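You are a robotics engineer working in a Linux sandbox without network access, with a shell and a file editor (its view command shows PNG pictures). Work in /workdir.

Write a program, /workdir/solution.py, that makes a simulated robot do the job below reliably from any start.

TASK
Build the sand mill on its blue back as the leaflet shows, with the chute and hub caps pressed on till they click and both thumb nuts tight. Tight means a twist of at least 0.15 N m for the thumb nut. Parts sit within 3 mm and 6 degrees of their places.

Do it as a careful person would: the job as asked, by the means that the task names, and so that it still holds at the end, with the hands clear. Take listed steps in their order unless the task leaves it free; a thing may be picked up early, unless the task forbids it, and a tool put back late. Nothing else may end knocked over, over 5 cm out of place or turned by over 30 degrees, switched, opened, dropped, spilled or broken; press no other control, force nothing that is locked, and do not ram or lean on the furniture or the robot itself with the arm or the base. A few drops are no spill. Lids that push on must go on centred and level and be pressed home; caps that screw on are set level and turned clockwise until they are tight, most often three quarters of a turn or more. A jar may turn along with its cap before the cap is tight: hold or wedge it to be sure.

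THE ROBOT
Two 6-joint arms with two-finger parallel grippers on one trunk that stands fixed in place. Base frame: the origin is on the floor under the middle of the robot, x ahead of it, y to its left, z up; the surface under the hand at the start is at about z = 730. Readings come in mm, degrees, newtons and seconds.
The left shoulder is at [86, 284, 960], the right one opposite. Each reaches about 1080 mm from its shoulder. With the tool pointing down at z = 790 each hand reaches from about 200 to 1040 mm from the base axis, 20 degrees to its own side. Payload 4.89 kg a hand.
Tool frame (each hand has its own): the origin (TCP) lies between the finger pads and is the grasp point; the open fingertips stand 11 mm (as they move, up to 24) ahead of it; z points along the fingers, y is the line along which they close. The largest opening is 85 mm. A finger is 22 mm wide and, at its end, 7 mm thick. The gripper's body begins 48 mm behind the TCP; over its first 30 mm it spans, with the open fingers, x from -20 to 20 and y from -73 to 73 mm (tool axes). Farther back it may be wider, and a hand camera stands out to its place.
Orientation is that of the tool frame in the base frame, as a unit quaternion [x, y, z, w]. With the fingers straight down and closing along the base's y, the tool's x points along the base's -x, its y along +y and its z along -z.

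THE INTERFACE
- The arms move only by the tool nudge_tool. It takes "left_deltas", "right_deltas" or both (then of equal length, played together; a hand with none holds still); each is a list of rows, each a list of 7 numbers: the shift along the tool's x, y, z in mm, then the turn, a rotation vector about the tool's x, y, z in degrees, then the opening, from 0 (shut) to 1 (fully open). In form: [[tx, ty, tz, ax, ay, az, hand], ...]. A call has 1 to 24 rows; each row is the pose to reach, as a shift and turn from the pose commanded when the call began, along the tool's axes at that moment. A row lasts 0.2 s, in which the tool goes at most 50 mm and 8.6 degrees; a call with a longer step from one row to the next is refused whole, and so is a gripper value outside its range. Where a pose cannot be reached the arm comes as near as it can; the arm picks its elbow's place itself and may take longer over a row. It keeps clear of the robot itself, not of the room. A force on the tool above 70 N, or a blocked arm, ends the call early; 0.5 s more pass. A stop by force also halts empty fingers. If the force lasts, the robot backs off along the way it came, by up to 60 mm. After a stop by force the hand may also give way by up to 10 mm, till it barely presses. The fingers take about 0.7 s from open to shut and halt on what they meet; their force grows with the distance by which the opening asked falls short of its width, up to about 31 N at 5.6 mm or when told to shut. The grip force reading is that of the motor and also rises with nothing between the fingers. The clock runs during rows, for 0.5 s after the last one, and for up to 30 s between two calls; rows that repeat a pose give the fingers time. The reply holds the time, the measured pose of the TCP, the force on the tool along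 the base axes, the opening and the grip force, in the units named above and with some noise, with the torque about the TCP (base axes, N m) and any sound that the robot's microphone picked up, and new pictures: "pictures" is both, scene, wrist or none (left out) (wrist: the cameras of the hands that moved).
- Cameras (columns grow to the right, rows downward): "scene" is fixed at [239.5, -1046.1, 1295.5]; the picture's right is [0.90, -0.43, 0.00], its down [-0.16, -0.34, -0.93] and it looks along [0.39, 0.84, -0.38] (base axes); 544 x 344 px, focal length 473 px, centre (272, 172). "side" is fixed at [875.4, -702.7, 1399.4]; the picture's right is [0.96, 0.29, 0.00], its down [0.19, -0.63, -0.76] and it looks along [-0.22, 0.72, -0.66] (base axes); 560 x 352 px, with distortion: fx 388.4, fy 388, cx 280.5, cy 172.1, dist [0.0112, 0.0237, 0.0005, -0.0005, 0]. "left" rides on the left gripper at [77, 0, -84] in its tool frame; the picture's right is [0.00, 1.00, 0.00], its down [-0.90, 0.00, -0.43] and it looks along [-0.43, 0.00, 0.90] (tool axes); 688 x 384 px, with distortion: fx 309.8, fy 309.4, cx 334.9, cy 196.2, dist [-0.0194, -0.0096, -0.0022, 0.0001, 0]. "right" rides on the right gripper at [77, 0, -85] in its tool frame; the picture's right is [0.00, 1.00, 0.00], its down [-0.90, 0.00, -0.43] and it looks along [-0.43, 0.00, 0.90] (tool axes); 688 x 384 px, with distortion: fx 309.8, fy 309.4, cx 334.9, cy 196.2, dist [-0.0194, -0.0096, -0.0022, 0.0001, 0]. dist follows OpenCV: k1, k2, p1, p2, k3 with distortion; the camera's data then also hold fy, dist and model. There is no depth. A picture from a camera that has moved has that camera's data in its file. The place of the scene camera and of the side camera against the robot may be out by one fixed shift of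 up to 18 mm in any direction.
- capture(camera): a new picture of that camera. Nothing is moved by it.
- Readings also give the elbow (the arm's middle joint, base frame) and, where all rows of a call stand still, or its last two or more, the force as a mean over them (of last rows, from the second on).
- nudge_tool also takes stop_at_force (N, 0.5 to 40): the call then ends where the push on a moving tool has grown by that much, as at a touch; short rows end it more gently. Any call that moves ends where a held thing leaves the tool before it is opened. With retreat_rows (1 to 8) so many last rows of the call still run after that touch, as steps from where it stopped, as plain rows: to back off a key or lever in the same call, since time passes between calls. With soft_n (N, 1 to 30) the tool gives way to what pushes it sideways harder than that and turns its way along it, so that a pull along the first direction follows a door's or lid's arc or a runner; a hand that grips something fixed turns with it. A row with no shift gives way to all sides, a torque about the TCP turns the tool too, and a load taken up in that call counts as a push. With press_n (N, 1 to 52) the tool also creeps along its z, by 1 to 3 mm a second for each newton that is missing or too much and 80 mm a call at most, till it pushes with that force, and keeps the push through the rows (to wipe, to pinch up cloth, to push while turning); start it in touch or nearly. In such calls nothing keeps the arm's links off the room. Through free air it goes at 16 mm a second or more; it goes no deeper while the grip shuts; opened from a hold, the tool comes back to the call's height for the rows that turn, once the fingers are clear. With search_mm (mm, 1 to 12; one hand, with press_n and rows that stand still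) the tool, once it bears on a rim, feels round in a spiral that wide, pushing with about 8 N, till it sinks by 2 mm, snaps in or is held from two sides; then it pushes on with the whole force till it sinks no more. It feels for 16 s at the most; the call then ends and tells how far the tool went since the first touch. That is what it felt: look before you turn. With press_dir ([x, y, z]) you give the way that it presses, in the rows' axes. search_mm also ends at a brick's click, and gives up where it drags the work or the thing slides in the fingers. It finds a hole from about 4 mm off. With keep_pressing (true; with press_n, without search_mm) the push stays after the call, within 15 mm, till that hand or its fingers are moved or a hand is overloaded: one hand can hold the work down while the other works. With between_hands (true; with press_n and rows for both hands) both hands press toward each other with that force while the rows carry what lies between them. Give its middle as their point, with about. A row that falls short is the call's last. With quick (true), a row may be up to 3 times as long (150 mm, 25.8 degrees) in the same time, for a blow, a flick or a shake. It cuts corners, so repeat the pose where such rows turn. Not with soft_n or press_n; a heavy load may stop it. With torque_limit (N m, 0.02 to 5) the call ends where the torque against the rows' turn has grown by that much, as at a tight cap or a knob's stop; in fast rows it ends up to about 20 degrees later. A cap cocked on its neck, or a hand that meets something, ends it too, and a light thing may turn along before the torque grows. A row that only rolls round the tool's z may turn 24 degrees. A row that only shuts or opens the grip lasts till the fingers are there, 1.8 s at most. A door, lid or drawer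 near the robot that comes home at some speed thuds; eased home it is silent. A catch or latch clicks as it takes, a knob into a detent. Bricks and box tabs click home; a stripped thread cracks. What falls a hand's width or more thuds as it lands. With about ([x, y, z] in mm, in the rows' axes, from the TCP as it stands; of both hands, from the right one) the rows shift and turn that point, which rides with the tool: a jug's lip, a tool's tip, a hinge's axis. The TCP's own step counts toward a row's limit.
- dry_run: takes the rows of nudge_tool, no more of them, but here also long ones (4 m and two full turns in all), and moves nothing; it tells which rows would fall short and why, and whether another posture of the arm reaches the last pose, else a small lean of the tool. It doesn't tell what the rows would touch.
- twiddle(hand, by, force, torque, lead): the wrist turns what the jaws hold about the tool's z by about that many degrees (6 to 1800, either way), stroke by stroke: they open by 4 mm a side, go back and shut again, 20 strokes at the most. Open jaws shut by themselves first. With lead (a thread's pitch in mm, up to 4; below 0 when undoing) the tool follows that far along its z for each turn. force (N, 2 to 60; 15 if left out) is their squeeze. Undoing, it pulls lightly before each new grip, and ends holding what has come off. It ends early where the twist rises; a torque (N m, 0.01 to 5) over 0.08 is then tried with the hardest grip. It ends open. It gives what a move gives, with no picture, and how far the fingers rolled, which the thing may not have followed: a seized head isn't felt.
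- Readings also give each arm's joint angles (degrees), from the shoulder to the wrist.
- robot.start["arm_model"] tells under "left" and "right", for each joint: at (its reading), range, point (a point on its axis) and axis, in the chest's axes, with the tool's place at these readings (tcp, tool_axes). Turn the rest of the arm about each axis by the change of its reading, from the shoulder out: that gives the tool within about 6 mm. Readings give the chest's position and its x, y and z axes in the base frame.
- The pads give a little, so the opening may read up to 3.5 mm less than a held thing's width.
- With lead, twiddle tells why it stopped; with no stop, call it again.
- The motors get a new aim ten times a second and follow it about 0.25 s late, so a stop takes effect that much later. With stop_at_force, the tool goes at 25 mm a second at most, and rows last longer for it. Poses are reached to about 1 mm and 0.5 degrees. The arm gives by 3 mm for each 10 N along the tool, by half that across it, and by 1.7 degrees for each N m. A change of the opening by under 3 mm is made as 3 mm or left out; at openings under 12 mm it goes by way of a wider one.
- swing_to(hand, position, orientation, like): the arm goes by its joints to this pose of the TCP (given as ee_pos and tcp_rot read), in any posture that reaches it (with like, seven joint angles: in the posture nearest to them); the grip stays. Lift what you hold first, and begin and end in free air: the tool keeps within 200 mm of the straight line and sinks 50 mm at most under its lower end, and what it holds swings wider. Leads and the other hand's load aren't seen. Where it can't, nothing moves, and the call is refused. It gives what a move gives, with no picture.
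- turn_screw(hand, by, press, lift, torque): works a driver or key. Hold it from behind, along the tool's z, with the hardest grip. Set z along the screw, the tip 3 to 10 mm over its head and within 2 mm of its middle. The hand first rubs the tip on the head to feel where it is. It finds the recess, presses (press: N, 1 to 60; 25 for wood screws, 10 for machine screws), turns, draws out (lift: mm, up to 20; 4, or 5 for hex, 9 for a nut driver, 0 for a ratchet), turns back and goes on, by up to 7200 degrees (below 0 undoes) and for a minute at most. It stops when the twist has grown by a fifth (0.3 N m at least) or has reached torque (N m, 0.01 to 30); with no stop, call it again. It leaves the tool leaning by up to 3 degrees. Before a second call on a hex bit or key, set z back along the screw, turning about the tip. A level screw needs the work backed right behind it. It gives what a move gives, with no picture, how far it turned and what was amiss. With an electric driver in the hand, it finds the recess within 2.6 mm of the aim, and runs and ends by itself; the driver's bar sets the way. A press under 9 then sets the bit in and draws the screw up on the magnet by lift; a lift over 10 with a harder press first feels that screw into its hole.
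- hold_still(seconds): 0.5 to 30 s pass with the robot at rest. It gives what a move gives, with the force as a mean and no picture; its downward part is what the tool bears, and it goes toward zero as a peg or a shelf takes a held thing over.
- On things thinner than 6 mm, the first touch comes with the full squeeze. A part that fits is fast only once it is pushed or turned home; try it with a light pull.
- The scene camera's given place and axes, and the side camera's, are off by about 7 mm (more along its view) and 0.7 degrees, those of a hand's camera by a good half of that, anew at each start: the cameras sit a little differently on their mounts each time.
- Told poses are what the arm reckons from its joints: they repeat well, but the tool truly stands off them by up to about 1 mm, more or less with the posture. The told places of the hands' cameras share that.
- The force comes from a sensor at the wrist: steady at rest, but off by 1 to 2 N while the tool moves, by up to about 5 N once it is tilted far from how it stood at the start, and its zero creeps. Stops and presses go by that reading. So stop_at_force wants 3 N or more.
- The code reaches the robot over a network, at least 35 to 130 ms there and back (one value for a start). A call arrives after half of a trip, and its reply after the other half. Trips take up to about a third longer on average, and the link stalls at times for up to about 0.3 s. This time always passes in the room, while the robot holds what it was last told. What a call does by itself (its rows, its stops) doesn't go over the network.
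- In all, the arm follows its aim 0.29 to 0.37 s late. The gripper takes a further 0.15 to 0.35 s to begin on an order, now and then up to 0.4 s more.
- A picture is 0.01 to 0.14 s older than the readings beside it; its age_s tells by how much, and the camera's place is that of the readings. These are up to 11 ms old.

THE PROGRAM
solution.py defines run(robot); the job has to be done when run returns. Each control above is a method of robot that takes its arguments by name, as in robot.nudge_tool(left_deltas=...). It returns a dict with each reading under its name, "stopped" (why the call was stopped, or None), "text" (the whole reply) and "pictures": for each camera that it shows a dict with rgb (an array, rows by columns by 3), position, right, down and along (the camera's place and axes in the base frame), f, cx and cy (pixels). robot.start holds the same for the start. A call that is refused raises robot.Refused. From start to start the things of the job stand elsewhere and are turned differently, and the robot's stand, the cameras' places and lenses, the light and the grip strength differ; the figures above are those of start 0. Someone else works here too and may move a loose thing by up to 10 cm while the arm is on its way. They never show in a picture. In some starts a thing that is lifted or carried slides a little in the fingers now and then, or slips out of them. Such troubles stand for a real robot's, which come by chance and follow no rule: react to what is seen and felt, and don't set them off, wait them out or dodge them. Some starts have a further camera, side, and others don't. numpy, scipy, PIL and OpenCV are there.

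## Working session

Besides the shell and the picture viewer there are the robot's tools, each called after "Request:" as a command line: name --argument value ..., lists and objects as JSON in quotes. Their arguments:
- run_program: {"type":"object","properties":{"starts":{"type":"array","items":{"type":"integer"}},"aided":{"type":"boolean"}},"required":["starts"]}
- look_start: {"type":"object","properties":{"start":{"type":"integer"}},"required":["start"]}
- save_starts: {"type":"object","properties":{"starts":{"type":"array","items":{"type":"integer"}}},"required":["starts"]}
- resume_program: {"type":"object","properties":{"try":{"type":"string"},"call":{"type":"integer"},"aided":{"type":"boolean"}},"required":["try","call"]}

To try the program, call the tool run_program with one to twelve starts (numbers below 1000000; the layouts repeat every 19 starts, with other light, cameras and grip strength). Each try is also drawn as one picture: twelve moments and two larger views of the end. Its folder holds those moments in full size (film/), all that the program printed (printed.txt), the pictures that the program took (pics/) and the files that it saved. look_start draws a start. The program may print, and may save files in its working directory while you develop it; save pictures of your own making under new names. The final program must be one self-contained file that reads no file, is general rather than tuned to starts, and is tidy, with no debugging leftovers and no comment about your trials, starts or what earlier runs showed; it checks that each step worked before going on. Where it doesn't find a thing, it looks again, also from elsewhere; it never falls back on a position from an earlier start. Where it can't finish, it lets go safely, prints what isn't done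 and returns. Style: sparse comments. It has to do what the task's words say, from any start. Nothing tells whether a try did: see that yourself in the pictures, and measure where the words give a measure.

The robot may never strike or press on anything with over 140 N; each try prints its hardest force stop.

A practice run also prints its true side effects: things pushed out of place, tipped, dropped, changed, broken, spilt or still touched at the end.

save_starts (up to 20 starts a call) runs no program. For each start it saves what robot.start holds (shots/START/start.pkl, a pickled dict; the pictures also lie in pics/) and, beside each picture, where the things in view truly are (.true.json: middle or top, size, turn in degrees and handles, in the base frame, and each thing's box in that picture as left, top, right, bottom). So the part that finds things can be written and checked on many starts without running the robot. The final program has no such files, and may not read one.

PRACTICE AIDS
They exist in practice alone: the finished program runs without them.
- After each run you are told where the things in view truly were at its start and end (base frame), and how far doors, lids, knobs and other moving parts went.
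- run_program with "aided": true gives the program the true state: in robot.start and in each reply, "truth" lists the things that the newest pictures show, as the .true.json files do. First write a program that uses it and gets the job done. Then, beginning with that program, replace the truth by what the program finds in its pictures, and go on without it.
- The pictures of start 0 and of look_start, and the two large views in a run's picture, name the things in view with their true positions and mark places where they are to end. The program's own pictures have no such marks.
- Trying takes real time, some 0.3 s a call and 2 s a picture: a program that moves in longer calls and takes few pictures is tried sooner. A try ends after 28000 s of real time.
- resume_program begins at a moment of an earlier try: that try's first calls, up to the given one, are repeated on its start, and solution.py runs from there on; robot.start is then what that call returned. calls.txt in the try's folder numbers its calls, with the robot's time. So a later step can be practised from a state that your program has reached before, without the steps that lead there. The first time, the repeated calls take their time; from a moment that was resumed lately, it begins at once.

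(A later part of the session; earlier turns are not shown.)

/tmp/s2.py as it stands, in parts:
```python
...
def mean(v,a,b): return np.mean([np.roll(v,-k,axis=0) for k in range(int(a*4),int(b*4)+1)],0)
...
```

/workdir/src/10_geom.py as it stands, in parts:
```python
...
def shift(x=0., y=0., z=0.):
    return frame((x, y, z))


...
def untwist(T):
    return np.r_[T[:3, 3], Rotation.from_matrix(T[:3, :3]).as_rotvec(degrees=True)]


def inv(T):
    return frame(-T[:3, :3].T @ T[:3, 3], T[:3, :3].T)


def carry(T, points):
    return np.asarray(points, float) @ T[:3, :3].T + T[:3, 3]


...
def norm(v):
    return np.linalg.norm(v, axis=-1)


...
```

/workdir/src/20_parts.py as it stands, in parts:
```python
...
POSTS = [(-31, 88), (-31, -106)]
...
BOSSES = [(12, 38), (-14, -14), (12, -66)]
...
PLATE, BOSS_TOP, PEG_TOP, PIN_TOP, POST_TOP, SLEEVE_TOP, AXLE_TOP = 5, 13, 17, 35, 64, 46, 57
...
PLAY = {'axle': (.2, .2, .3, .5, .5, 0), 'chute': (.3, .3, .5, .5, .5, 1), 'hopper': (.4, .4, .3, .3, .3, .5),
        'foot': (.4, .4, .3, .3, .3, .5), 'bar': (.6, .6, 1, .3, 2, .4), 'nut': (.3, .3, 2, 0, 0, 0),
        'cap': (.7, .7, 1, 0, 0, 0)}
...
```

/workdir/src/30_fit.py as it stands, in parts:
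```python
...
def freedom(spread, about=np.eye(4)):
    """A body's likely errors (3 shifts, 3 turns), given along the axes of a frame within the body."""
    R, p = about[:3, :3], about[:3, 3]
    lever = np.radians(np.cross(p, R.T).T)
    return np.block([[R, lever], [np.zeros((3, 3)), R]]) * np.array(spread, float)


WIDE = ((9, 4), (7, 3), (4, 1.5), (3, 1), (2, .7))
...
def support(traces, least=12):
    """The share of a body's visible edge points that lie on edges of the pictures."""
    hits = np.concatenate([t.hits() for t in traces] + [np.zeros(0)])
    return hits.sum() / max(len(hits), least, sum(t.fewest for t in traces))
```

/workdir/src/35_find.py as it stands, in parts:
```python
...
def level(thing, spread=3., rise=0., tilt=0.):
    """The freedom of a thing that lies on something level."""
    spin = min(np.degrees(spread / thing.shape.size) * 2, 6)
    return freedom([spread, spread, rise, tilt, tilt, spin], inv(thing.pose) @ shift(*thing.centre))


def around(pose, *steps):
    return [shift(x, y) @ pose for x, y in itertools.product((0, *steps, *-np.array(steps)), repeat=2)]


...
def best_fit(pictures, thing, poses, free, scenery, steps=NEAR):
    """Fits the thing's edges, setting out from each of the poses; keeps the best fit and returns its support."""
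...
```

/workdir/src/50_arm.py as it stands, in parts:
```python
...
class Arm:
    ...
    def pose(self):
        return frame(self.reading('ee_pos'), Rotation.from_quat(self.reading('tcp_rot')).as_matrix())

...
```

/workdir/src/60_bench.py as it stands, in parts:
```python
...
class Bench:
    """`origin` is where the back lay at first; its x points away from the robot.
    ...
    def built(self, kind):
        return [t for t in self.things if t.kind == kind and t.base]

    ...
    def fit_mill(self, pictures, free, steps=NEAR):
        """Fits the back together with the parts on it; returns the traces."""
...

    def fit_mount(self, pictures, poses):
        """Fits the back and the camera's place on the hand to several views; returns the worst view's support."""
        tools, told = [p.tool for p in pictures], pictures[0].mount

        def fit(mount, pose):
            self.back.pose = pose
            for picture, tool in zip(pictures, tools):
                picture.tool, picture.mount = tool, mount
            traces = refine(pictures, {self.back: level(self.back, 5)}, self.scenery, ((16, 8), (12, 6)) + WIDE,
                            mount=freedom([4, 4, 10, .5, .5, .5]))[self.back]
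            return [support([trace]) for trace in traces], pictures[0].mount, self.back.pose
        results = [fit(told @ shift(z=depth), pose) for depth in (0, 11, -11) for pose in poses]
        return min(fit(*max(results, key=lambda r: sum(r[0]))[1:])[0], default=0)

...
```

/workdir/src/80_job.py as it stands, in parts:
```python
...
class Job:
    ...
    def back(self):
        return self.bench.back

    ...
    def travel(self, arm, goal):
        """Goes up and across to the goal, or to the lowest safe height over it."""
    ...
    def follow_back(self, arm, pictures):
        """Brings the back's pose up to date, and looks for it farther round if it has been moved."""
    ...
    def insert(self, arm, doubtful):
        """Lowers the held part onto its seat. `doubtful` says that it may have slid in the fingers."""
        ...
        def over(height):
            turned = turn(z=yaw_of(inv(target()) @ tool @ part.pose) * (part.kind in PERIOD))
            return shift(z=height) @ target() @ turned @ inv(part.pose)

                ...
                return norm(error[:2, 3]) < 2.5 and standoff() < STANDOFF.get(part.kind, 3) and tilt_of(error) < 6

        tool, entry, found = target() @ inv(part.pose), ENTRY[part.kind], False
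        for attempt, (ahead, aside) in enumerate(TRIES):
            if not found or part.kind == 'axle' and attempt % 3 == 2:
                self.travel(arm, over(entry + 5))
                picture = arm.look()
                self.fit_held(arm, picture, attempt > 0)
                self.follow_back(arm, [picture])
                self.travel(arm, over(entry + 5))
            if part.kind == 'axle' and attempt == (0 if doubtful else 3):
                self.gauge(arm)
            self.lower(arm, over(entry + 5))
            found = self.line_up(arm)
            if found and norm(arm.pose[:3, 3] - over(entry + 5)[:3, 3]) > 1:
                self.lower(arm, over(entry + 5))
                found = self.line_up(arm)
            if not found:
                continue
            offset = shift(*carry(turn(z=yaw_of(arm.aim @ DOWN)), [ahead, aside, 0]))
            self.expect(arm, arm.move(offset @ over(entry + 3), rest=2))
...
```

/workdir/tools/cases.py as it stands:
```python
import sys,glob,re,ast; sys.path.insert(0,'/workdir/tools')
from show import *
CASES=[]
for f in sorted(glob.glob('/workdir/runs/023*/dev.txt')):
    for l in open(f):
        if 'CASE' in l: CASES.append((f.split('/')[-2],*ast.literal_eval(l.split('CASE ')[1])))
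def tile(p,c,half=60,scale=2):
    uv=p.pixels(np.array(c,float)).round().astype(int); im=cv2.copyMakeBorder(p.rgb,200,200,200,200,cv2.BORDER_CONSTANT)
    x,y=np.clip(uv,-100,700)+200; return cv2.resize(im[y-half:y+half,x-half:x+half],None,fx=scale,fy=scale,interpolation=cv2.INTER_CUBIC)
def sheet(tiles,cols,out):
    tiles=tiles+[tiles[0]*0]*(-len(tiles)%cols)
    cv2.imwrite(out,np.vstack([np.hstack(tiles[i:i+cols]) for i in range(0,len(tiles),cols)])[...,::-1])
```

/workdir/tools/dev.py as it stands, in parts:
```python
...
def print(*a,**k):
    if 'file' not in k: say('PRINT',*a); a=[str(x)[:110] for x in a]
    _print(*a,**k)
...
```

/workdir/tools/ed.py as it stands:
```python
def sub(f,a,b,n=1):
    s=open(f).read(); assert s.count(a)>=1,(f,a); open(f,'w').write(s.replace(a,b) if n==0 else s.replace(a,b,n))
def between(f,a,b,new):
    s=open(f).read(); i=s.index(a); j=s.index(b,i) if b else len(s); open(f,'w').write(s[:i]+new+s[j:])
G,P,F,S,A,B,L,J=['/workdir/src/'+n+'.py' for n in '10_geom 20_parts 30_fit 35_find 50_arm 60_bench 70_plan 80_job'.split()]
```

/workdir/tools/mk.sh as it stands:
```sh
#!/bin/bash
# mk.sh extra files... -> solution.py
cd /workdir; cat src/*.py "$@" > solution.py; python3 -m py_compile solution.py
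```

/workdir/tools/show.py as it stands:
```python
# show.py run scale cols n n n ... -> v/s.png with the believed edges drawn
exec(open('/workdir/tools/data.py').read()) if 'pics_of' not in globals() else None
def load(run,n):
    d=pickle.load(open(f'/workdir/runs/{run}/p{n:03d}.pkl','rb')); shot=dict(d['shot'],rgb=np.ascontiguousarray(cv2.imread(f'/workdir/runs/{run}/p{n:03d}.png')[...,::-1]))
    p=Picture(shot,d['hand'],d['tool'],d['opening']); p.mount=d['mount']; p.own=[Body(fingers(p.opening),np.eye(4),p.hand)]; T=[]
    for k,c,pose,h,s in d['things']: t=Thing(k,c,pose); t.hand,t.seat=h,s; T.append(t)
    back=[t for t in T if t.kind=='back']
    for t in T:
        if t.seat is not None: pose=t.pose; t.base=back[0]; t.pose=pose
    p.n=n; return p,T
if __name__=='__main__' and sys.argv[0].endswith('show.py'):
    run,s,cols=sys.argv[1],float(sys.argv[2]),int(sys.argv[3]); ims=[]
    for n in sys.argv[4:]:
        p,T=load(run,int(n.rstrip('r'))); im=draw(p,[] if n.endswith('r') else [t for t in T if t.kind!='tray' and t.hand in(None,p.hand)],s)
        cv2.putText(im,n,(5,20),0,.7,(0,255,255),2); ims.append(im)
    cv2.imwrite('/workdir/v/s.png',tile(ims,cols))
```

View /workdir/v/s.png

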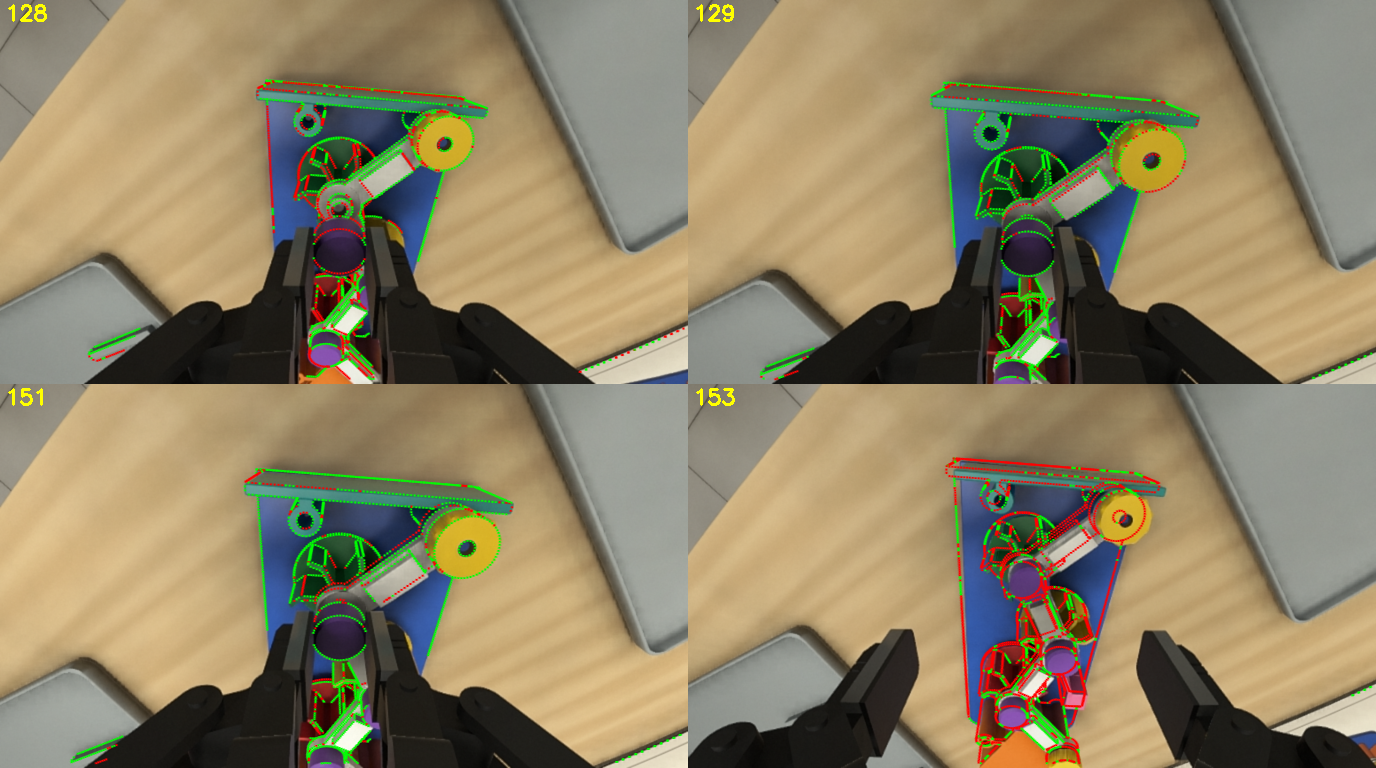

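```bash
cd /workdir; grep -n 'def load' -A14 tools/show.py | head -30; cat > /tmp/t.py <<'E'
import sys; sys.path.insert(0,'/workdir/tools')
from offline import *
import re,glob
def bench_of(run,n):
    p,T=load(run,n); b=Bench([t for t in T if t.kind=='back'][0]); b.things=T
    for t in T:
        if t.seat is not None and not t.hand: b.seat(t,t.seat)
    return p,b
if __name__=='__main__':
  for n in (128,129,131,132,137):
    for name,play,seat in (('now',PLAY['bar'],None),('flat',(.6,.6,.2,0,0,.4),None),('start',PLAY['bar'],shift(-.8,.8,46)),('start-',PLAY['bar'],shift(-1,0,46))):
        p,b=bench_of('037_start2010',n); bar=b.built('bar')[0]; old=PLAY['bar']; PLAY['bar']=play
        if seat is not None: bar.seat=seat
        tr=b.fit_mill([p],{b.back:freedom([2,2,0,0,0,1])}); PLAY['bar']=old
        print(n,name,f'{support(tr[bar]):.2f}',untwist(bar.local).round(1),carry(bar.pose,[12,-66,11]).round(1))
E
python3 /tmp/t.py
```

```text
3:def load(run,n):
4-    d=pickle.load(open(f'/workdir/runs/{run}/p{n:03d}.pkl','rb')); shot=dict(d['shot'],rgb=np.ascontiguousarray(cv2.imread(f'/workdir/runs/{run}/p{n:03d}.png')[...,::-1]))
5-    p=Picture(shot,d['hand'],d['tool'],d['opening']); p.mount=d['mount']; p.own=[Body(fingers(p.opening),np.eye(4),p.hand)]; T=[]
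6-    for k,c,pose,h,s in d['things']: t=Thing(k,c,pose); t.hand,t.seat=h,s; T.append(t)
7-    back=[t for t in T if t.kind=='back']
8-    for t in T:
9-        if t.seat is not None: pose=t.pose; t.base=back[0]; t.pose=pose
10-    p.n=n; return p,T
11-if __name__=='__main__' and sys.argv[0].endswith('show.py'):
12-    run,s,cols=sys.argv[1],float(sys.argv[2]),int(sys.argv[3]); ims=[]
13-    for n in sys.argv[4:]:
14-        p,T=load(run,int(n.rstrip('r'))); im=draw(p,[] if n.endswith('r') else [t for t in T if t.kind!='tray' and t.hand in(None,p.hand)],s)
15-        cv2.putText(im,n,(5,20),0,.7,(0,255,255),2); ims.append(im)
16-    cv2.imwrite('/workdir/v/s.png',tile(ims,cols))
128 now 0.91 [-0.5  1.  47.2 -0.2  0.2 -0.1] [722.1   7.2 788.4]
128 flat 0.90 [-0.5  1.4 46.4  0.   0.  -0.1] [722.5   7.  787.4]
128 start 0.92 [-0.5  1.1 47.  -0.1  0.2 -0.1] [722.2   7.1 788.1]
128 start- 0.91 [-0.5  1.  47.2 -0.2  0.3 -0. ] [722.1   7.2 788.3]
129 now 0.72 [-0.1 -0.2 47.7  0.5  0.6  0.6] [720.5   7.2 788. ]
129 flat 0.65 [-0.4  1.  46.3  0.   0.   0.3] [721.9   7.  787.3]
129 start 0.92 [-0.4  0.9 47.  -0.   0.7 -0. ] [721.9   7.2 787.9]
129 start- 0.92 [-0.4  0.8 47.1 -0.1  0.8  0. ] [721.8   7.3 788. ]
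131 now 0.93 [-0.3  0.7 47.  -0.1  0.6 -0.1] [721.9   7.4 787.9]
131 flat 0.92 [-0.4  1.1 46.3  0.   0.  -0.1] [722.3   7.3 787.3]
131 start 0.93 [-0.3  0.9 46.8 -0.   0.7 -0. ] [722.    7.3 787.7]
131 start- 0.92 [-0.4  0.8 46.9 -0.1  0.7  0. ] [721.9   7.4 787.9]
132 now 0.74 [-0.  -0.3 47.7  0.4  0.9  0.6] [720.6   7.1 788. ]
132 flat 0.57 [-0.4  0.5 46.2  0.   0.   0.8] [721.4   6.7 787.2]
132 start 0.93 [-0.3  0.9 46.9 -0.1  0.6 -0. ] [722.1   7.2 787.9]
132 start- 0.94 [-0.4  0.8 47.  -0.1  0.7 -0. ] [722.1   7.2 788. ]
137 now 0.93 [-0.4  0.7 47.1 -0.1  0.4 -0. ] [721.8   7.2 788.1]
137 flat 0.90 [-0.5  1.1 46.4  0.   0.  -0.1] [722.3   7.  787.4]
137 start 0.93 [-0.5  0.9 47.  -0.   0.5 -0. ] [721.9   7.1 787.9]
137 start- 0.93 [-0.5  0.8 47.1 -0.1  0.5  0. ] [721.8   7.1 788. ]
```

```bash
cd /workdir; cat > /tmp/t2.py <<'E'
import sys; sys.path.insert(0,'/tmp')
from t import *
rows=[]
for d in sorted(glob.glob('/workdir/runs/03[567]_*')):
    run=d.split('/')[-1]; txt=open(d+'/dev.txt').read()
    for step in (12,13,14):
        seg=txt.split(f'STEP {step} ')[-1].split('confirm cap')[0]
        hi=re.findall(r'fit fit_back p(\d+)',seg); lu=re.findall(r'fit line_up p(\d+)',seg)
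        if not hi or not lu: continue
        hi=[h for h in hi if int(h)<int(lu[0])][-1]; boss=[*BOSSES[step-12],11]
        p,b=bench_of(run,int(hi)); b.fit_mill([p],{b.back:level(b.back)},WIDE); bar=b.built('bar')[0]
        e=best_fit([p],bar,around(b.back.pose@shift(z=SLEEVE_TOP),.8),freedom(PLAY['bar'],shift(POSTS[0][0])),b.scenery); seat=bar.local; high=carry(bar.pose,boss)
        out=[]
        for s in (None,seat):
            p,b=bench_of(run,int(lu[0])); bar=b.built('bar')[0]
            if s is not None: bar.seat=s
            tr=b.fit_mill([p],{b.back:freedom([2,2,0,0,0,1])}); out+=[support(tr[bar]),carry(bar.pose,boss)]
        # where the held cap was when it went on
        p,T=load(run,int(lu[-1])); cap=[t for t in T if t.hand][0]; went=(p.tool@cap.pose)[:2,3]
        rows.append((e,out[0],out[2],norm((out[1]-high)[:2]),norm((out[3]-high)[:2]),norm(out[1][:2]-went),norm(out[3][:2]-went),len(lu)))
        if len(lu)>3 or norm((out[1]-out[3])[:2])>.7: print(run[-4:],step,np.round(rows[-1],2),flush=True)
r=np.array(rows); print(len(r)); print('mean',r.mean(0).round(2)); print('p10',np.percentile(r,10,0).round(2)); print('p90',np.percentile(r,90,0).round(2))
E
time python3 /tmp/t2.py
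```

```text
1002 14 [0.92 0.63 0.92 1.39 0.3  1.48 0.29 3.  ]
1004 13 [0.93 0.89 0.89 0.19 0.16 0.43 0.42 5.  ]
1006 14 [0.84 0.87 0.87 0.23 0.24 0.27 0.26 4.  ]
1010 12 [0.72 0.8  0.81 0.35 0.4  0.74 0.8  6.  ]
2010 14 [ 0.92  0.72  0.92  1.74  0.41  2.21  0.9  24.  ]
96
mean [0.84 0.83 0.84 0.26 0.23 0.46 0.46 2.42]
p10 [0.76 0.73 0.75 0.1  0.09 0.18 0.2  2.  ]
p90 [0.9  0.89 0.9  0.4  0.39 0.73 0.74 3.  ]
real	2m16.893s
user	2m15.850s
sys	0m0.595s
```

```bash
cd /workdir; cat > /tmp/e.py <<'E'
exec(open('tools/ed.py').read())
sub(B,"""    def fit_mount(self""","""    def fit_bar(self, picture):
        \"\"\"Finds where within its play the nuts have clamped the bar.\"\"\"
        bar, = self.built('bar')
        poses = around(self.back.pose @ shift(z=SLEEVE_TOP), .8)
        best_fit([picture], bar, poses, freedom(PLAY['bar'], shift(POSTS[0][0])), self.scenery)
        bar.seat = bar.local

    def fit_mount(self""")
sub(J,"""                self.follow_back(arm, [picture])
                self.travel(arm, over(entry + 5))
""","""                self.follow_back(arm, [picture])
                if part.kind == 'cap':
                    self.bench.fit_bar(picture)
                self.travel(arm, over(entry + 5))
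""")
E
python3 /tmp/e.py; tools/mk.sh tools/dev.py; for r in 037_start2001 036_start1013; do sed -n '/STEP 11/,/run_down/p' runs/$r/dev.txt | grep 'let_go\|fit_back\|confirm\|held' | sed 's/chute.*foot s/foot s/; s/ axle s.*//' | cut -c1-130 | awk '{a[NR]=$0} END{for(i=1;i<=NR;i++) if(i<4||i>NR-6) print a[i]}'; grep 'fit fit p' runs/$r/dev.txt | sed -n '10p;20p' | cut -c1-100; done; python3 - <<'E'
import pickle,numpy as np,sys
sys.path.insert(0,'/workdir/tools')
from show import *
for run in('037_start2001','036_start1013'):
    p,T=load(run,100); print(p.hand,untwist(inv(inv(p.tool)@p.told)@p.mount).round(2))
E
```

```text
[369 t658 r1133]  held p96 [ 0.1 -0.1 -0.3 -0.1  0.3  0. ] s0.72/125 l0.82 w26.4
[369 t658 r1133]  fit fit_back p96 back [ 1.5  1.6  0.   0.   0.  -0.1] s0.96/373 foot s0.88/228 bar s0.89/195 nut s0.00/0
[372 t661 r1138]  held p97 [ 0.2 -0.  -0.2  0.1  0.2 -0. ] s0.76/125 l0.82 w26.4
[396 t688 r1203]  held p103 [ 0.1  0.  -0.1 -0.1  0.1 -0. ] s0.83/125 l0.81 w26.0
[401 t694 r1222]  held p104 [ 0.1  0.2 -0.2  0.1  1.5 -0. ] s0.74/125 l0.81 w26.0
[401 t694 r1222]  let_go at [ -31.6 -107.5   59.2   -0.6    0.9   30. ]
[403 t698 r1226] confirm nut[803.5 -14.2 789.2  70.1]
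[405 t700 r1230]   fit fit_back p105 back [-0.3 -0.3  0.   0.   0.  -0.3] s0.81/463 foot s0.89/378 bar s0.78/729 nut s0.62/125 nut
[405 t700 r1230]   fit confirm p105 nut [-0.2 -0.3  0.4 -0.1 -0.  -0. ] s0.62 l0.84 seat error [-0.2 -0.5  1.  -0.1 -0.  -0. ]
[12 t17 r25]    fit fit p7 back [-0.   0.   0.   0.   0.  -0.2] s0.94/4094
[26 t43 r62]    fit fit p14 back [ 0.  -0.   0.   0.   0.   0.2] s0.97/4246
[383 t706 r1277]  held p102 [ 0.  -0.2 -0.6 -0.1  0.5  0. ] s0.78/125 l0.84 w26.0
[383 t706 r1277]  fit fit_back p102 back [1.1 2.1 0.  0.  0.  0.1] s0.94/353 foot s0.94/288 bar s0.90/200 nut s0.00/0
[386 t710 r1284]  held p103 [ 0.1  0.1 -0.1 -0.2  0.1  0. ] s0.74/125 l0.85 w26.0
[515 t854 r1668]  held p135 [ 0.   0.  -0.   0.   0.2  0. ] s0.89/125 l0.84 w26.0
[520 t860 r1688]  held p136 [ 0.  -0.1  0.   0.3  1.1 -0. ] s0.82/125 l0.82 w26.0
[520 t860 r1688]  let_go at [ -31.8 -107.8   59.6   -0.8    1.2   44.9]
[522 t864 r1694] confirm nut[799.1 -12.9 789.6  84.8]
[524 t866 r1698]   fit fit_back p137 back [ 0.6 -0.4  0.   0.   0.  -0.2] s0.88/450 foot s0.94/377 bar s0.85/838 nut s0.00/0 nut s
[524 t866 r1698]   fit confirm p137 nut [-0.3 -0.2  0.5  0.1  0.1 -0. ] s0.72 l0.82 seat error [-0.4 -0.5  1.   0.1  0.1 -0. ]
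[12 t16 r55]    fit fit p7 back [-0.  0.  0.  0.  0. -0.] s0.96/4157
[26 t44 r110]    fit fit p14 back [0. 0. 0. 0. 0. 0.] s0.96/4254
right [-1.23  5.13  0.88 -0.04 -0.5   0.31]
right [-1.22 -0.21  3.46 -0.45 -0.14 -0.16]
```

```bash
cd /workdir; cat tools/drop.py; sed -n '/STEP 3/,/STEP 4/p' runs/037_start2009/dev.txt | cut -c1-140 | sed -n '9,40p'
```

```text
# dev: open the fingers on the way to the seat, to practise the recovery
DEV.setdefault('pdrop',.4); DEV['dropped']=set()
_ins=Job.insert
def insert(self,arm,doubtful):
    n=len(STEPS)-len(self.todo); part=arm.held
    rng=np.random.default_rng([int(abs(self.bench.origin[0,3])*10),n,DEV.get('seed',0)])
    p=DEV['pdrop'].get(part.kind,0) if isinstance(DEV['pdrop'],dict) else DEV['pdrop']
    if n not in DEV['dropped'] and rng.random()<p:
        DEV['dropped'].add(n)
        goal=overhead(self.target(part.kind,part.goal)@inv(part.pose),arm.load)
        self.travel(arm,arm.aim); way=arm.line(arm.aim,goal,10)
        k=max(1,int(len(way)*rng.uniform(0,DEV.get('far',.75))))
        self.travel(arm,way[k-1]); say('DROP',part.kind,xyz(arm.pose@part.pose))
        arm.grip(min(85,arm.opening+14)); arm.grip(0); self.expect(arm)
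    return _ins(self,arm,doubtful)
Job.insert=insert
if DEV.get('nonuts',True):
    Job.run_down=lambda self,nut: None
    Job.tighten=lambda self,nut: None
[126 t243 r359]   fit shows p44 chute [-0.   0.1  0.   0.   0.   0. ] s0.87 l0.85 
[127 t246 r361]  = True
[132 t255 r373]  held p45 [ 0.1  0.2  3.9 -0.3 -2.6  0.8] s0.86/160 l0.85 w16.0
[132 t255 r373]  fit fit_back p45 back [ 0.2  1.4  0.   0.   0.  -0.6] s0.91/410 axle s0.99/96 axle s1.00/12 axle s0.00/0
[135 t260 r378] ! stopped in row 5 (right hand): the held thing left the tool; the commanded pose is now the measured one
[135 t260 r378] lose chute[750.7 -72.7 795.4 168.7]
[135 t260 r378] PRINT Trying again: the chute slipped out of the hand.
[135 t260 r378] recover False
[138 t264 r381] STEP 3 chute pink
[138 t264 r381] confirm chute[750.7 -72.7 795.4 168.7]
[141 t267 r386]   fit fit_back p46 back [-0.1  0.5  0.   0.   0.  -0. ] s0.92/506 axle s1.00/96 axle s1.00/12 axle s0.00/0 chute s0.81/191
[141 t267 r386]   fit confirm p46 chute [-0.2 -0.1  0.5 -0.1  0.3 -0.3] s0.84 l0.82 seat error [-0.6  0.1  0.7 -0.4  0.  -1.7]
[141 t267 r386]  = True
[141 t267 r386] push_home chute[750.6 -73.4 735.7 167.2]
[141 t267 r387]  bear_down r [750.6 -73.7 794.    0. ] 4
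[146 t279 r398]    press 4 0 -> z794.1 j6 -10.1 F[ 0.2 -0.4  3.7] Tz 0.02 w0.0 
[146 t279 r398]   = True
[147 t281 r401]  ! heard: snap
[147 t281 r401]   press 20 0 -> z793.0 j6 -10.0 F[-3.3 -1.7 16.7] Tz 0.0 w0.0 
[149 t284 r405] STEP 4 wheel red
```

```bash
cd /workdir; cat > /tmp/cfg.py <<'E'
DEV['pdrop']={'axle':.45}; DEV['far']=1.0; DEV['until']=5
E
tools/mk.sh tools/dev.py /tmp/cfg.py tools/drop.py; cp -r src old/src_p
```

```text
(no output)
```

Request:
run_program --starts '[300,301,302,303,304,305,306,307]' --aided true

```text
start 300: the program ran to its end; ended at 413 s after 216 calls; force stops 0; side effects: none; picture: runs/038_start300/film.png
truly, at the start (base frame, mm): sand mill back middle [819.0, -17.0, 762.0], turned -139.0 degrees; cross bar middle [787.0, -258.0, 748.0], turned -101.0 degrees; steel axle middle [673.0, 341.0, 760.0], turned -90.0 degrees; red paddle wheel middle [973.0, 252.0, 745.0], turned 172.0 degrees; steel axle middle [673.0, 291.0, 760.0], turned -90.0 degrees; yellow paddle wheel middle [846.0, 341.0, 749.0], turned -73.0 degrees; steel axle middle [673.0, 241.0, 760.0], turned -90.0 degrees; green paddle wheel middle [761.0, 247.0, 749.0], turned 101.0 degrees; sand hopper middle [842.0, -394.0, 754.0], turned -101.0 degrees; mill foot middle [773.0, -376.0, 754.0], turned -101.0 degrees; hub cap middle [708.0, 317.0, 740.0], turned -1.0 degrees; hub cap middle [753.0, 186.0, 740.0], turned -90.0 degrees; hub cap middle [672.0, 155.0, 740.0], turned 54.0 degrees; sand chute middle [703.0, -400.0, 751.0], turned -101.0 degrees; thumb nut middle [719.0, -311.0, 741.0], turned 20.0 degrees; thumb nut middle [662.0, -380.0, 741.0], turned -101.0 degrees
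truly, at the end (base frame, mm): sand mill back middle [773.0, -30.0, 762.0], turned -133.0 degrees; cross bar middle [787.0, -258.0, 748.0], turned -101.0 degrees; steel axle middle [717.0, 6.0, 761.0], turned -118.0 degrees; red paddle wheel middle [794.0, -64.0, 758.0], turned 107.0 degrees; steel axle middle [773.0, -10.0, 761.0], turned -102.0 degrees; yellow paddle wheel middle [846.0, 341.0, 749.0], turned -73.0 degrees; steel axle middle [793.0, -64.0, 761.0], turned 98.0 degrees; green paddle wheel middle [761.0, 247.0, 749.0], turned 101.0 degrees; sand hopper middle [842.0, -394.0, 754.0], turned -101.0 degrees; mill foot middle [773.0, -376.0, 754.0], turned -101.0 degrees; hub cap middle [708.0, 317.0, 740.0], turned -1.0 degrees; hub cap middle [753.0, 186.0, 740.0], turned -90.0 degrees; hub cap middle [672.0, 155.0, 740.0], turned 54.0 degrees; sand chute middle [822.0, -30.0, 752.0], turned -134.0 degrees; thumb nut middle [719.0, -311.0, 741.0], turned 20.0 degrees; thumb nut middle [662.0, -380.0, 741.0], turned -101.0 degrees
Trying again: the axle slipped out of the hand.
END 10 left; t 413 real 504

start 301: the program ran to its end; ended at 488 s after 240 calls; force stops 0; side effects: none; picture: runs/038_start301/film.png
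truly, at the start (base frame, mm): sand mill back middle [833.0, 56.0, 762.0], turned -111.0 degrees; cross bar middle [817.0, -146.0, 748.0], turned -81.0 degrees; steel axle middle [723.0, 441.0, 760.0], turned -90.0 degrees; red paddle wheel middle [1038.0, 486.0, 745.0], turned 32.0 degrees; steel axle middle [723.0, 391.0, 760.0], turned -90.0 degrees; yellow paddle wheel middle [896.0, 441.0, 749.0], turned -73.0 degrees; steel axle middle [723.0, 341.0, 760.0], turned -90.0 degrees; green paddle wheel middle [891.0, 360.0, 749.0], turned -25.0 degrees; sand hopper middle [930.0, -270.0, 754.0], turned -55.0 degrees; mill foot middle [845.0, -261.0, 754.0], turned -81.0 degrees; hub cap middle [754.0, 391.0, 740.0], turned -50.0 degrees; hub cap middle [741.0, 185.0, 736.0], turned 83.0 degrees; hub cap middle [897.0, 215.0, 736.0], turned 97.0 degrees; sand chute middle [787.0, -308.0, 751.0], turned -81.0 degrees; thumb nut middle [775.0, -223.0, 741.0], turned 27.0 degrees; thumb nut middle [742.0, -304.0, 741.0], turned -81.0 degrees
truly, at the end (base frame, mm): sand mill back middle [725.0, 58.0, 762.0], turned -2.0 degrees; cross bar middle [817.0, -146.0, 748.0], turned -81.0 degrees; steel axle middle [738.0, 95.0, 761.0], turned 47.0 degrees; red paddle wheel middle [738.0, 95.0, 758.0], turned -12.0 degrees; steel axle middle [711.0, 44.0, 761.0], turned -122.0 degrees; yellow paddle wheel middle [896.0, 441.0, 749.0], turned -73.0 degrees; steel axle middle [735.0, -8.0, 761.0], turned -122.0 degrees; green paddle wheel middle [891.0, 360.0, 749.0], turned -25.0 degrees; sand hopper middle [930.0, -270.0, 754.0], turned -55.0 degrees; mill foot middle [845.0, -261.0, 754.0], turned -81.0 degrees; hub cap middle [835.0, 441.0, 740.0], turned -39.0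 degrees; hub cap middle [773.0, 296.0, 740.0], turned 84.0 degrees; hub cap middle [897.0, 215.0, 736.0], turned 97.0 degrees; sand chute middle [693.0, 94.0, 752.0], turned -3.0 degrees; thumb nut middle [775.0, -223.0, 741.0], turned 27.0 degrees; thumb nut middle [742.0, -304.0, 741.0], turned -81.0 degrees
Trying again: the axle slipped out of the hand.
END 10 left; t 488 real 643

start 302: the program ran to its end; ended at 516 s after 246 calls; force stops 0; side effects: none; picture: runs/038_start302/film.png
truly, at the start (base frame, mm): sand mill back middle [862.0, 86.0, 762.0], turned 84.0 degrees; cross bar middle [864.0, -103.0, 748.0], turned -88.0 degrees; steel axle middle [773.0, 491.0, 760.0], turned -90.0 degrees; red paddle wheel middle [943.0, 341.0, 749.0], turned -90.0 degrees; steel axle middle [773.0, 441.0, 760.0], turned -90.0 degrees; yellow paddle wheel middle [972.0, 503.0, 749.0], turned -133.0 degrees; steel axle middle [773.0, 391.0, 760.0], turned -90.0 degrees; green paddle wheel middle [857.0, 467.0, 749.0], turned -53.0 degrees; sand hopper middle [955.0, -197.0, 754.0], turned 6.0 degrees; mill foot middle [878.0, -222.0, 754.0], turned -88.0 degrees; hub cap middle [813.0, 389.0, 740.0], turned -1.0 degrees; hub cap middle [823.0, 240.0, 736.0], turned 22.0 degrees; hub cap middle [821.0, 311.0, 740.0], turned -173.0 degrees; sand chute middle [815.0, -261.0, 751.0], turned -88.0 degrees; thumb nut middle [813.0, -177.0, 741.0], turned 39.0 degrees; thumb nut middle [770.0, -251.0, 741.0], turned -88.0 degrees
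truly, at the end (base frame, mm): sand mill back middle [754.0, 110.0, 762.0], turned 4.0 degrees; cross bar middle [864.0, -103.0, 748.0], turned -88.0 degrees; steel axle middle [770.0, 46.0, 761.0], turned -129.0 degrees; red paddle wheel middle [763.0, 149.0, 758.0], turned -87.0 degrees; steel axle middle [763.0, 149.0, 761.0], turned -117.0 degrees; yellow paddle wheel middle [972.0, 503.0, 749.0], turned -133.0 degrees; steel axle middle [741.0, 96.0, 761.0], turned -16.0 degrees; green paddle wheel middle [857.0, 467.0, 749.0], turned -53.0 degrees; sand hopper middle [955.0, -197.0, 754.0], turned 6.0 degrees; mill foot middle [878.0, -222.0, 754.0], turned -88.0 degrees; hub cap middle [813.0, 389.0, 740.0], turned -1.0 degrees; hub cap middle [823.0, 240.0, 736.0], turned 22.0 degrees; hub cap middle [821.0, 311.0, 740.0], turned -173.0 degrees; sand chute middle [718.0, 144.0, 752.0], turned 3.0 degrees; thumb nut middle [813.0, -177.0, 741.0], turned 39.0 degrees; thumb nut middle [770.0, -251.0, 741.0], turned -88.0 degrees
Trying again: the axle slipped out of the hand.
Trying again: the axle slipped out of the hand.
END 10 left; t 516 real 665

start 303: the program ran to its end; ended at 704 s after 316 calls; force stops 0; side effects: none; picture: runs/038_start303/film.png
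truly, at the start (base frame, mm): sand mill back middle [799.0, 45.0, 762.0], turned -58.0 degrees; cross bar middle [818.0, -192.0, 748.0], turned -90.0 degrees; steel axle middle [730.0, 392.0, 760.0], turned -88.0 degrees; red paddle wheel middle [941.0, 244.0, 749.0], turned -13.0 degrees; steel axle middle [732.0, 342.0, 760.0], turned -88.0 degrees; yellow paddle wheel middle [895.0, 385.0, 749.0], turned -106.0 degrees; steel axle middle [734.0, 292.0, 760.0], turned -88.0 degrees; green paddle wheel middle [816.0, 316.0, 749.0], turned 33.0 degrees; sand hopper middle [899.0, -314.0, 754.0], turned -90.0 degrees; mill foot middle [828.0, -310.0, 754.0], turned -90.0 degrees; hub cap middle [725.0, 430.0, 740.0], turned -36.0 degrees; hub cap middle [748.0, 261.0, 740.0], turned -60.0 degrees; hub cap middle [766.0, 212.0, 740.0], turned 58.0 degrees; sand chute middle [765.0, -347.0, 751.0], turned -90.0 degrees; thumb nut middle [720.0, -276.0, 741.0], turned -90.0 degrees; thumb nut middle [720.0, -336.0, 741.0], turned -90.0 degrees
truly, at the end (base frame, mm): sand mill back middle [739.0, 22.0, 762.0], turned -8.0 degrees; cross bar middle [818.0, -192.0, 748.0], turned -90.0 degrees; steel axle middle [742.0, -45.0, 761.0], turned 85.0 degrees; red paddle wheel middle [756.0, 57.0, 758.0], turned -39.0 degrees; steel axle middle [723.0, 10.0, 761.0], turned -113.0 degrees; yellow paddle wheel middle [895.0, 385.0, 749.0], turned -106.0 degrees; steel axle middle [756.0, 58.0, 761.0], turned -71.0 degrees; green paddle wheel middle [816.0, 316.0, 749.0], turned 33.0 degrees; sand hopper middle [899.0, -314.0, 754.0], turned -90.0 degrees; mill foot middle [828.0, -310.0, 754.0], turned -90.0 degrees; hub cap middle [725.0, 430.0, 740.0], turned -36.0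 degrees; hub cap middle [750.0, 261.0, 740.0], turned -60.0 degrees; hub cap middle [766.0, 212.0, 740.0], turned 58.0 degrees; sand chute middle [711.0, 62.0, 752.0], turned -8.0 degrees; thumb nut middle [720.0, -276.0, 741.0], turned -90.0 degrees; thumb nut middle [720.0, -336.0, 741.0], turned -90.0 degrees
Trying again: the axle slipped out of the hand.
Trying again: the axle slipped out of the hand.
END 10 left; t 704 real 901

start 304: the program ran to its end; ended at 1194 s after 747 calls; force stops 0; side effects: none; picture: runs/038_start304/film.png
truly, at the start (base frame, mm): sand mill back middle [760.0, 83.0, 762.0], turned -91.0 degrees; cross bar middle [748.0, -209.0, 748.0], turned -88.0 degrees; steel axle middle [677.0, 389.0, 760.0], turned -90.0 degrees; red paddle wheel middle [866.0, 279.0, 749.0], turned 28.0 degrees; steel axle middle [677.0, 339.0, 760.0], turned -90.0 degrees; yellow paddle wheel middle [850.0, 390.0, 749.0], turned -73.0 degrees; steel axle middle [677.0, 289.0, 760.0], turned -90.0 degrees; green paddle wheel middle [770.0, 302.0, 749.0], turned -159.0 degrees; sand hopper middle [980.0, -258.0, 750.0], turned -105.0 degrees; mill foot middle [764.0, -327.0, 754.0], turned -88.0 degrees; hub cap middle [770.0, 368.0, 740.0], turned 41.0 degrees; hub cap middle [789.0, 214.0, 740.0], turned 76.0 degrees; hub cap middle [689.0, 257.0, 740.0], turned -56.0 degrees; sand chute middle [702.0, -367.0, 751.0], turned -88.0 degrees; thumb nut middle [699.0, -279.0, 741.0], turned -121.0 degrees; thumb nut middle [657.0, -358.0, 741.0], turned -88.0 degrees
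truly, at the end (base frame, mm): sand mill back middle [722.0, -5.0, 762.0], turned -96.0 degrees; cross bar middle [748.0, -209.0, 748.0], turned -88.0 degrees; steel axle middle [710.0, 9.0, 761.0], turned -127.0 degrees; red paddle wheel middle [759.0, -21.0, 758.0], turned -43.0 degrees; steel axle middle [655.0, -9.0, 761.0], turned 27.0 degrees; yellow paddle wheel middle [850.0, 390.0, 749.0], turned -73.0 degrees; steel axle middle [759.0, -21.0, 761.0], turned -111.0 degrees; green paddle wheel middle [770.0, 302.0, 749.0], turned -159.0 degrees; sand hopper middle [980.0, -258.0, 750.0], turned -105.0 degrees; mill foot middle [764.0, -327.0, 754.0], turned -88.0 degrees; hub cap middle [770.0, 368.0, 740.0], turned 41.0 degrees; hub cap middle [789.0, 214.0, 740.0], turned 76.0 degrees; hub cap middle [689.0, 257.0, 740.0], turned -56.0 degrees; sand chute middle [761.0, 24.0, 752.0], turned -97.0 degrees; thumb nut middle [699.0, -279.0, 741.0], turned -121.0 degrees; thumb nut middle [657.0, -358.0, 741.0], turned -88.0 degrees
Trying again: the axle slipped out of the hand.
Trying again: the axle did not go onto its seat.
Trying again: the axle did not go onto its seat.
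Trying again: the axle slipped out of the hand.
Trying again: the axle did not go onto its seat.
Trying again: the axle did not go onto its seat.
Trying again: the axle slipped out of the hand.
END 10 left; t 1194 real 1596

start 305: the simulator could not run this start; take another

start 306: the program ran to its end; ended at 585 s after 300 calls; force stops 0; side effects: none; picture: runs/038_start306/film.png
truly, at the start (base frame, mm): sand mill back middle [741.0, 20.0, 762.0], turned 40.0 degrees; cross bar middle [810.0, -195.0, 748.0], turned -95.0 degrees; steel axle middle [666.0, 395.0, 760.0], turned -86.0 degrees; red paddle wheel middle [847.0, 258.0, 749.0], turned -86.0 degrees; steel axle middle [669.0, 345.0, 760.0], turned -86.0 degrees; yellow paddle wheel middle [860.0, 425.0, 749.0], turned 69.0 degrees; steel axle middle [673.0, 295.0, 760.0], turned -86.0 degrees; green paddle wheel middle [758.0, 366.0, 749.0], turned 168.0 degrees; sand hopper middle [880.0, -324.0, 754.0], turned -95.0 degrees; mill foot middle [810.0, -314.0, 754.0], turned -95.0 degrees; hub cap middle [720.0, 436.0, 740.0], turned -113.0 degrees; hub cap middle [706.0, 277.0, 740.0], turned -139.0 degrees; hub cap middle [683.0, 236.0, 740.0], turned -86.0 degrees; sand chute middle [744.0, -345.0, 751.0], turned -95.0 degrees; thumb nut middle [755.0, -279.0, 741.0], turned -128.0 degrees; thumb nut middle [700.0, -330.0, 741.0], turned -95.0 degrees
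truly, at the end (base frame, mm): sand mill back middle [740.0, 23.0, 762.0], turned 41.0 degrees; cross bar middle [810.0, -195.0, 748.0], turned -95.0 degrees; steel axle middle [792.0, -20.0, 761.0], turned 33.0 degrees; red paddle wheel middle [725.0, 59.0, 758.0], turned -50.0 degrees; steel axle middle [738.0, 3.0, 761.0], turned -29.0 degrees; yellow paddle wheel middle [860.0, 425.0, 749.0], turned 69.0 degrees; steel axle middle [725.0, 59.0, 761.0], turned -109.0 degrees; green paddle wheel middle [758.0, 366.0, 749.0], turned 168.0 degrees; sand hopper middle [880.0, -324.0, 754.0], turned -95.0 degrees; mill foot middle [810.0, -314.0, 754.0], turned -95.0 degrees; hub cap middle [720.0, 436.0, 740.0], turned -113.0 degrees; hub cap middle [706.0, 277.0, 740.0], turned -139.0 degrees; hub cap middle [683.0, 236.0, 740.0], turned -86.0 degrees; sand chute middle [692.0, 28.0, 752.0], turned 39.0 degrees; thumb nut middle [755.0, -279.0, 741.0], turned -128.0 degrees; thumb nut middle [700.0, -330.0, 741.0], turned -95.0 degrees
Trying again: the axle slipped out of the hand.
Trying again: the axle slipped out of the hand.
END 10 left; t 584 real 755

start 307: the program ran to its end; ended at 289 s after 157 calls; force stops 0; side effects: none; picture: runs/038_start307/film.png
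truly, at the start (base frame, mm): sand mill back middle [593.0, 550.0, 762.0], turned 148.0 degrees; cross bar middle [762.0, 333.0, 748.0], turned -39.0 degrees; steel axle middle [270.0, 682.0, 760.0], turned -45.0 degrees; red paddle wheel middle [517.0, 691.0, 749.0], turned -43.0 degrees; steel axle middle [305.0, 646.0, 760.0], turned -45.0 degrees; yellow paddle wheel middle [382.0, 829.0, 749.0], turned 83.0 degrees; steel axle middle [341.0, 611.0, 760.0], turned -45.0 degrees; green paddle wheel middle [456.0, 752.0, 749.0], turned -87.0 degrees; sand hopper middle [902.0, 333.0, 754.0], turned -22.0 degrees; mill foot middle [861.0, 266.0, 754.0], turned -39.0 degrees; hub cap middle [397.0, 714.0, 740.0], turned 58.0 degrees; hub cap middle [492.0, 651.0, 740.0], turned 179.0 degrees; hub cap middle [402.0, 554.0, 740.0], turned 81.0 degrees; sand chute middle [850.0, 193.0, 751.0], turned -39.0 degrees; thumb nut middle [615.0, 359.0, 737.0], turned 114.0 degrees; thumb nut middle [813.0, 166.0, 741.0], turned -39.0 degrees
truly, at the end (base frame, mm): sand mill back middle [554.0, 453.0, 762.0], turned 86.0 degrees; cross bar middle [762.0, 333.0, 748.0], turned -39.0 degrees; steel axle middle [621.0, 461.0, 761.0], turned -79.0 degrees; red paddle wheel middle [518.0, 468.0, 758.0], turned 146.0 degrees; steel axle middle [517.0, 468.0, 761.0], turned -80.0 degrees; yellow paddle wheel middle [382.0, 829.0, 749.0], turned 83.0 degrees; steel axle middle [568.0, 439.0, 761.0], turned -80.0 degrees; green paddle wheel middle [456.0, 752.0, 749.0], turned -87.0 degrees; sand hopper middle [902.0, 333.0, 754.0], turned -22.0 degrees; mill foot middle [861.0, 266.0, 754.0], turned -39.0 degrees; hub cap middle [397.0, 714.0, 740.0], turned 58.0 degrees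; hub cap middle [492.0, 651.0, 740.0], turned 179.0 degrees; hub cap middle [402.0, 554.0, 740.0], turned 81.0 degrees; sand chute middle [517.0, 423.0, 752.0], turned 86.0 degrees; thumb nut middle [615.0, 359.0, 737.0], turned 114.0 degrees; thumb nut middle [813.0, 166.0, 741.0], turned -39.0 degrees
END 10 left; t 289 real 359
```

```bash
cd /workdir; tools/mk.sh; ls -la --time-style=full-iso runs/ | tail -9 | cut -c30-; ls -lat --time-style=full-iso runs/038_start305 2>/dev/null | head -6 | cut -c30-; tail -12 runs/038_start305/dev.txt 2>/dev/null | cut -c1-160; tail -3 runs/038_start305/calls_dev.txt 2>/dev/null | cut -c1-250; ps aux --sort=-%cpu | head -4 | cut -c1-150
```

```text
288 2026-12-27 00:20:57.387755064 +0000 037_start2011
096 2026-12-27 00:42:45.243795501 +0000 038_start300
096 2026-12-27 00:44:15.368941638 +0000 038_start301
096 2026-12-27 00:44:37.003798957 +0000 038_start302
096 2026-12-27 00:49:23.767807823 +0000 038_start303
288 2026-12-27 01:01:28.863830242 +0000 038_start304
864 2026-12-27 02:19:04.637558898 +0000 038_start305
096 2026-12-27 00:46:14.419801969 +0000 038_start306
096 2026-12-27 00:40:08.003790640 +0000 038_start307

55935 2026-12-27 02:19:07.043974268 +0000 dev.txt
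93219 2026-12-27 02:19:04.643974194 +0000 p797.png
79629 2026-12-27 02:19:04.643974194 +0000 truth.txt
36864 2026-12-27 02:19:04.637558898 +0000 .
 5257 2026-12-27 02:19:04.637558898 +0000 p797.pkl
[1860 t4298 r6306] survey ((-99.32 -396.07 240) (50.68 -396.07 250))
[1865 t4306 r6319]   moved bar[ 772.9 -150.9  742.   -72.9] [-2.5  1.1  0. ]
[1865 t4306 r6319]   missing [('axle', None)]
[1865 t4306 r6319] survey ((216.80 271.33 380) (16.80 71.33 250) (116.80 71.33 280))
[1872 t4317 r6338]   new stand[674.3 290.5 734.   90.2]
[1872 t4317 r6338]  plan l axle 0.1 lean 0 head -3/-6 goal lean 0 w6 0.0s
[1872 t4317 r6338] inspect l stand[674.3 290.5 734.   90.2] [ 674.3  290.5  777.8 -166. ]
[1874 t4319 r6342]   fit shows p795 stand [-0.1 -6.8  0.   0.   0.   0. ] s0.15  
[1874 t4319 r6342]  lose stand[681.1 290.5 734.   90.2]
[1874 t4319 r6342]  = False
[1874 t4319 r6342] look_for axle None [681.1 290.5 759.8]
[1878 t4326 r6355]   missing [('axle', None)]
1873 t4319.4 l 6r [134.7  35.3  56.   -0.1  -0.3  -0.1   1. ]  -> [674.9, 290.1, 839.2] F[0.3, 1.8, 0.5] T[-0.29, 0.15, 0.03] w84.8 j6 -15.5 
1875 t4321.5 l 5r [  56.3   -5.8 -100.5    0.1    0.1   -3.2    1. ]  -> [618.8, 299.2, 939.8] F[-0.1, 1.5, 0.5] T[-0.27, 0.09, 0.02] w84.8 j6 -13.2 
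1877 t4325.5 l 16r [ -78.1  -56.8   -0.1    0.2    0.  -100.1    1. ]  -> [682.8, 227.8, 939.5] F[0.0, 1.8, 0.5] T[-0.31, 0.11, 0.03] w84.8 j6 93.6 
USER       PID %CPU %MEM    VSZ   RSS TTY      STAT START   TIME COMMAND
root        51  0.8  0.0      0     0 ?        S    Dec26  10:25 [kswapd0]
root         1  0.5  0.3  67152 15148 ?        S<Ll Dec26   6:15 /process_api --firecracker-init --addr 0.0.0.0:2024 --max-ws-buffer-size 32768 --bloc
```

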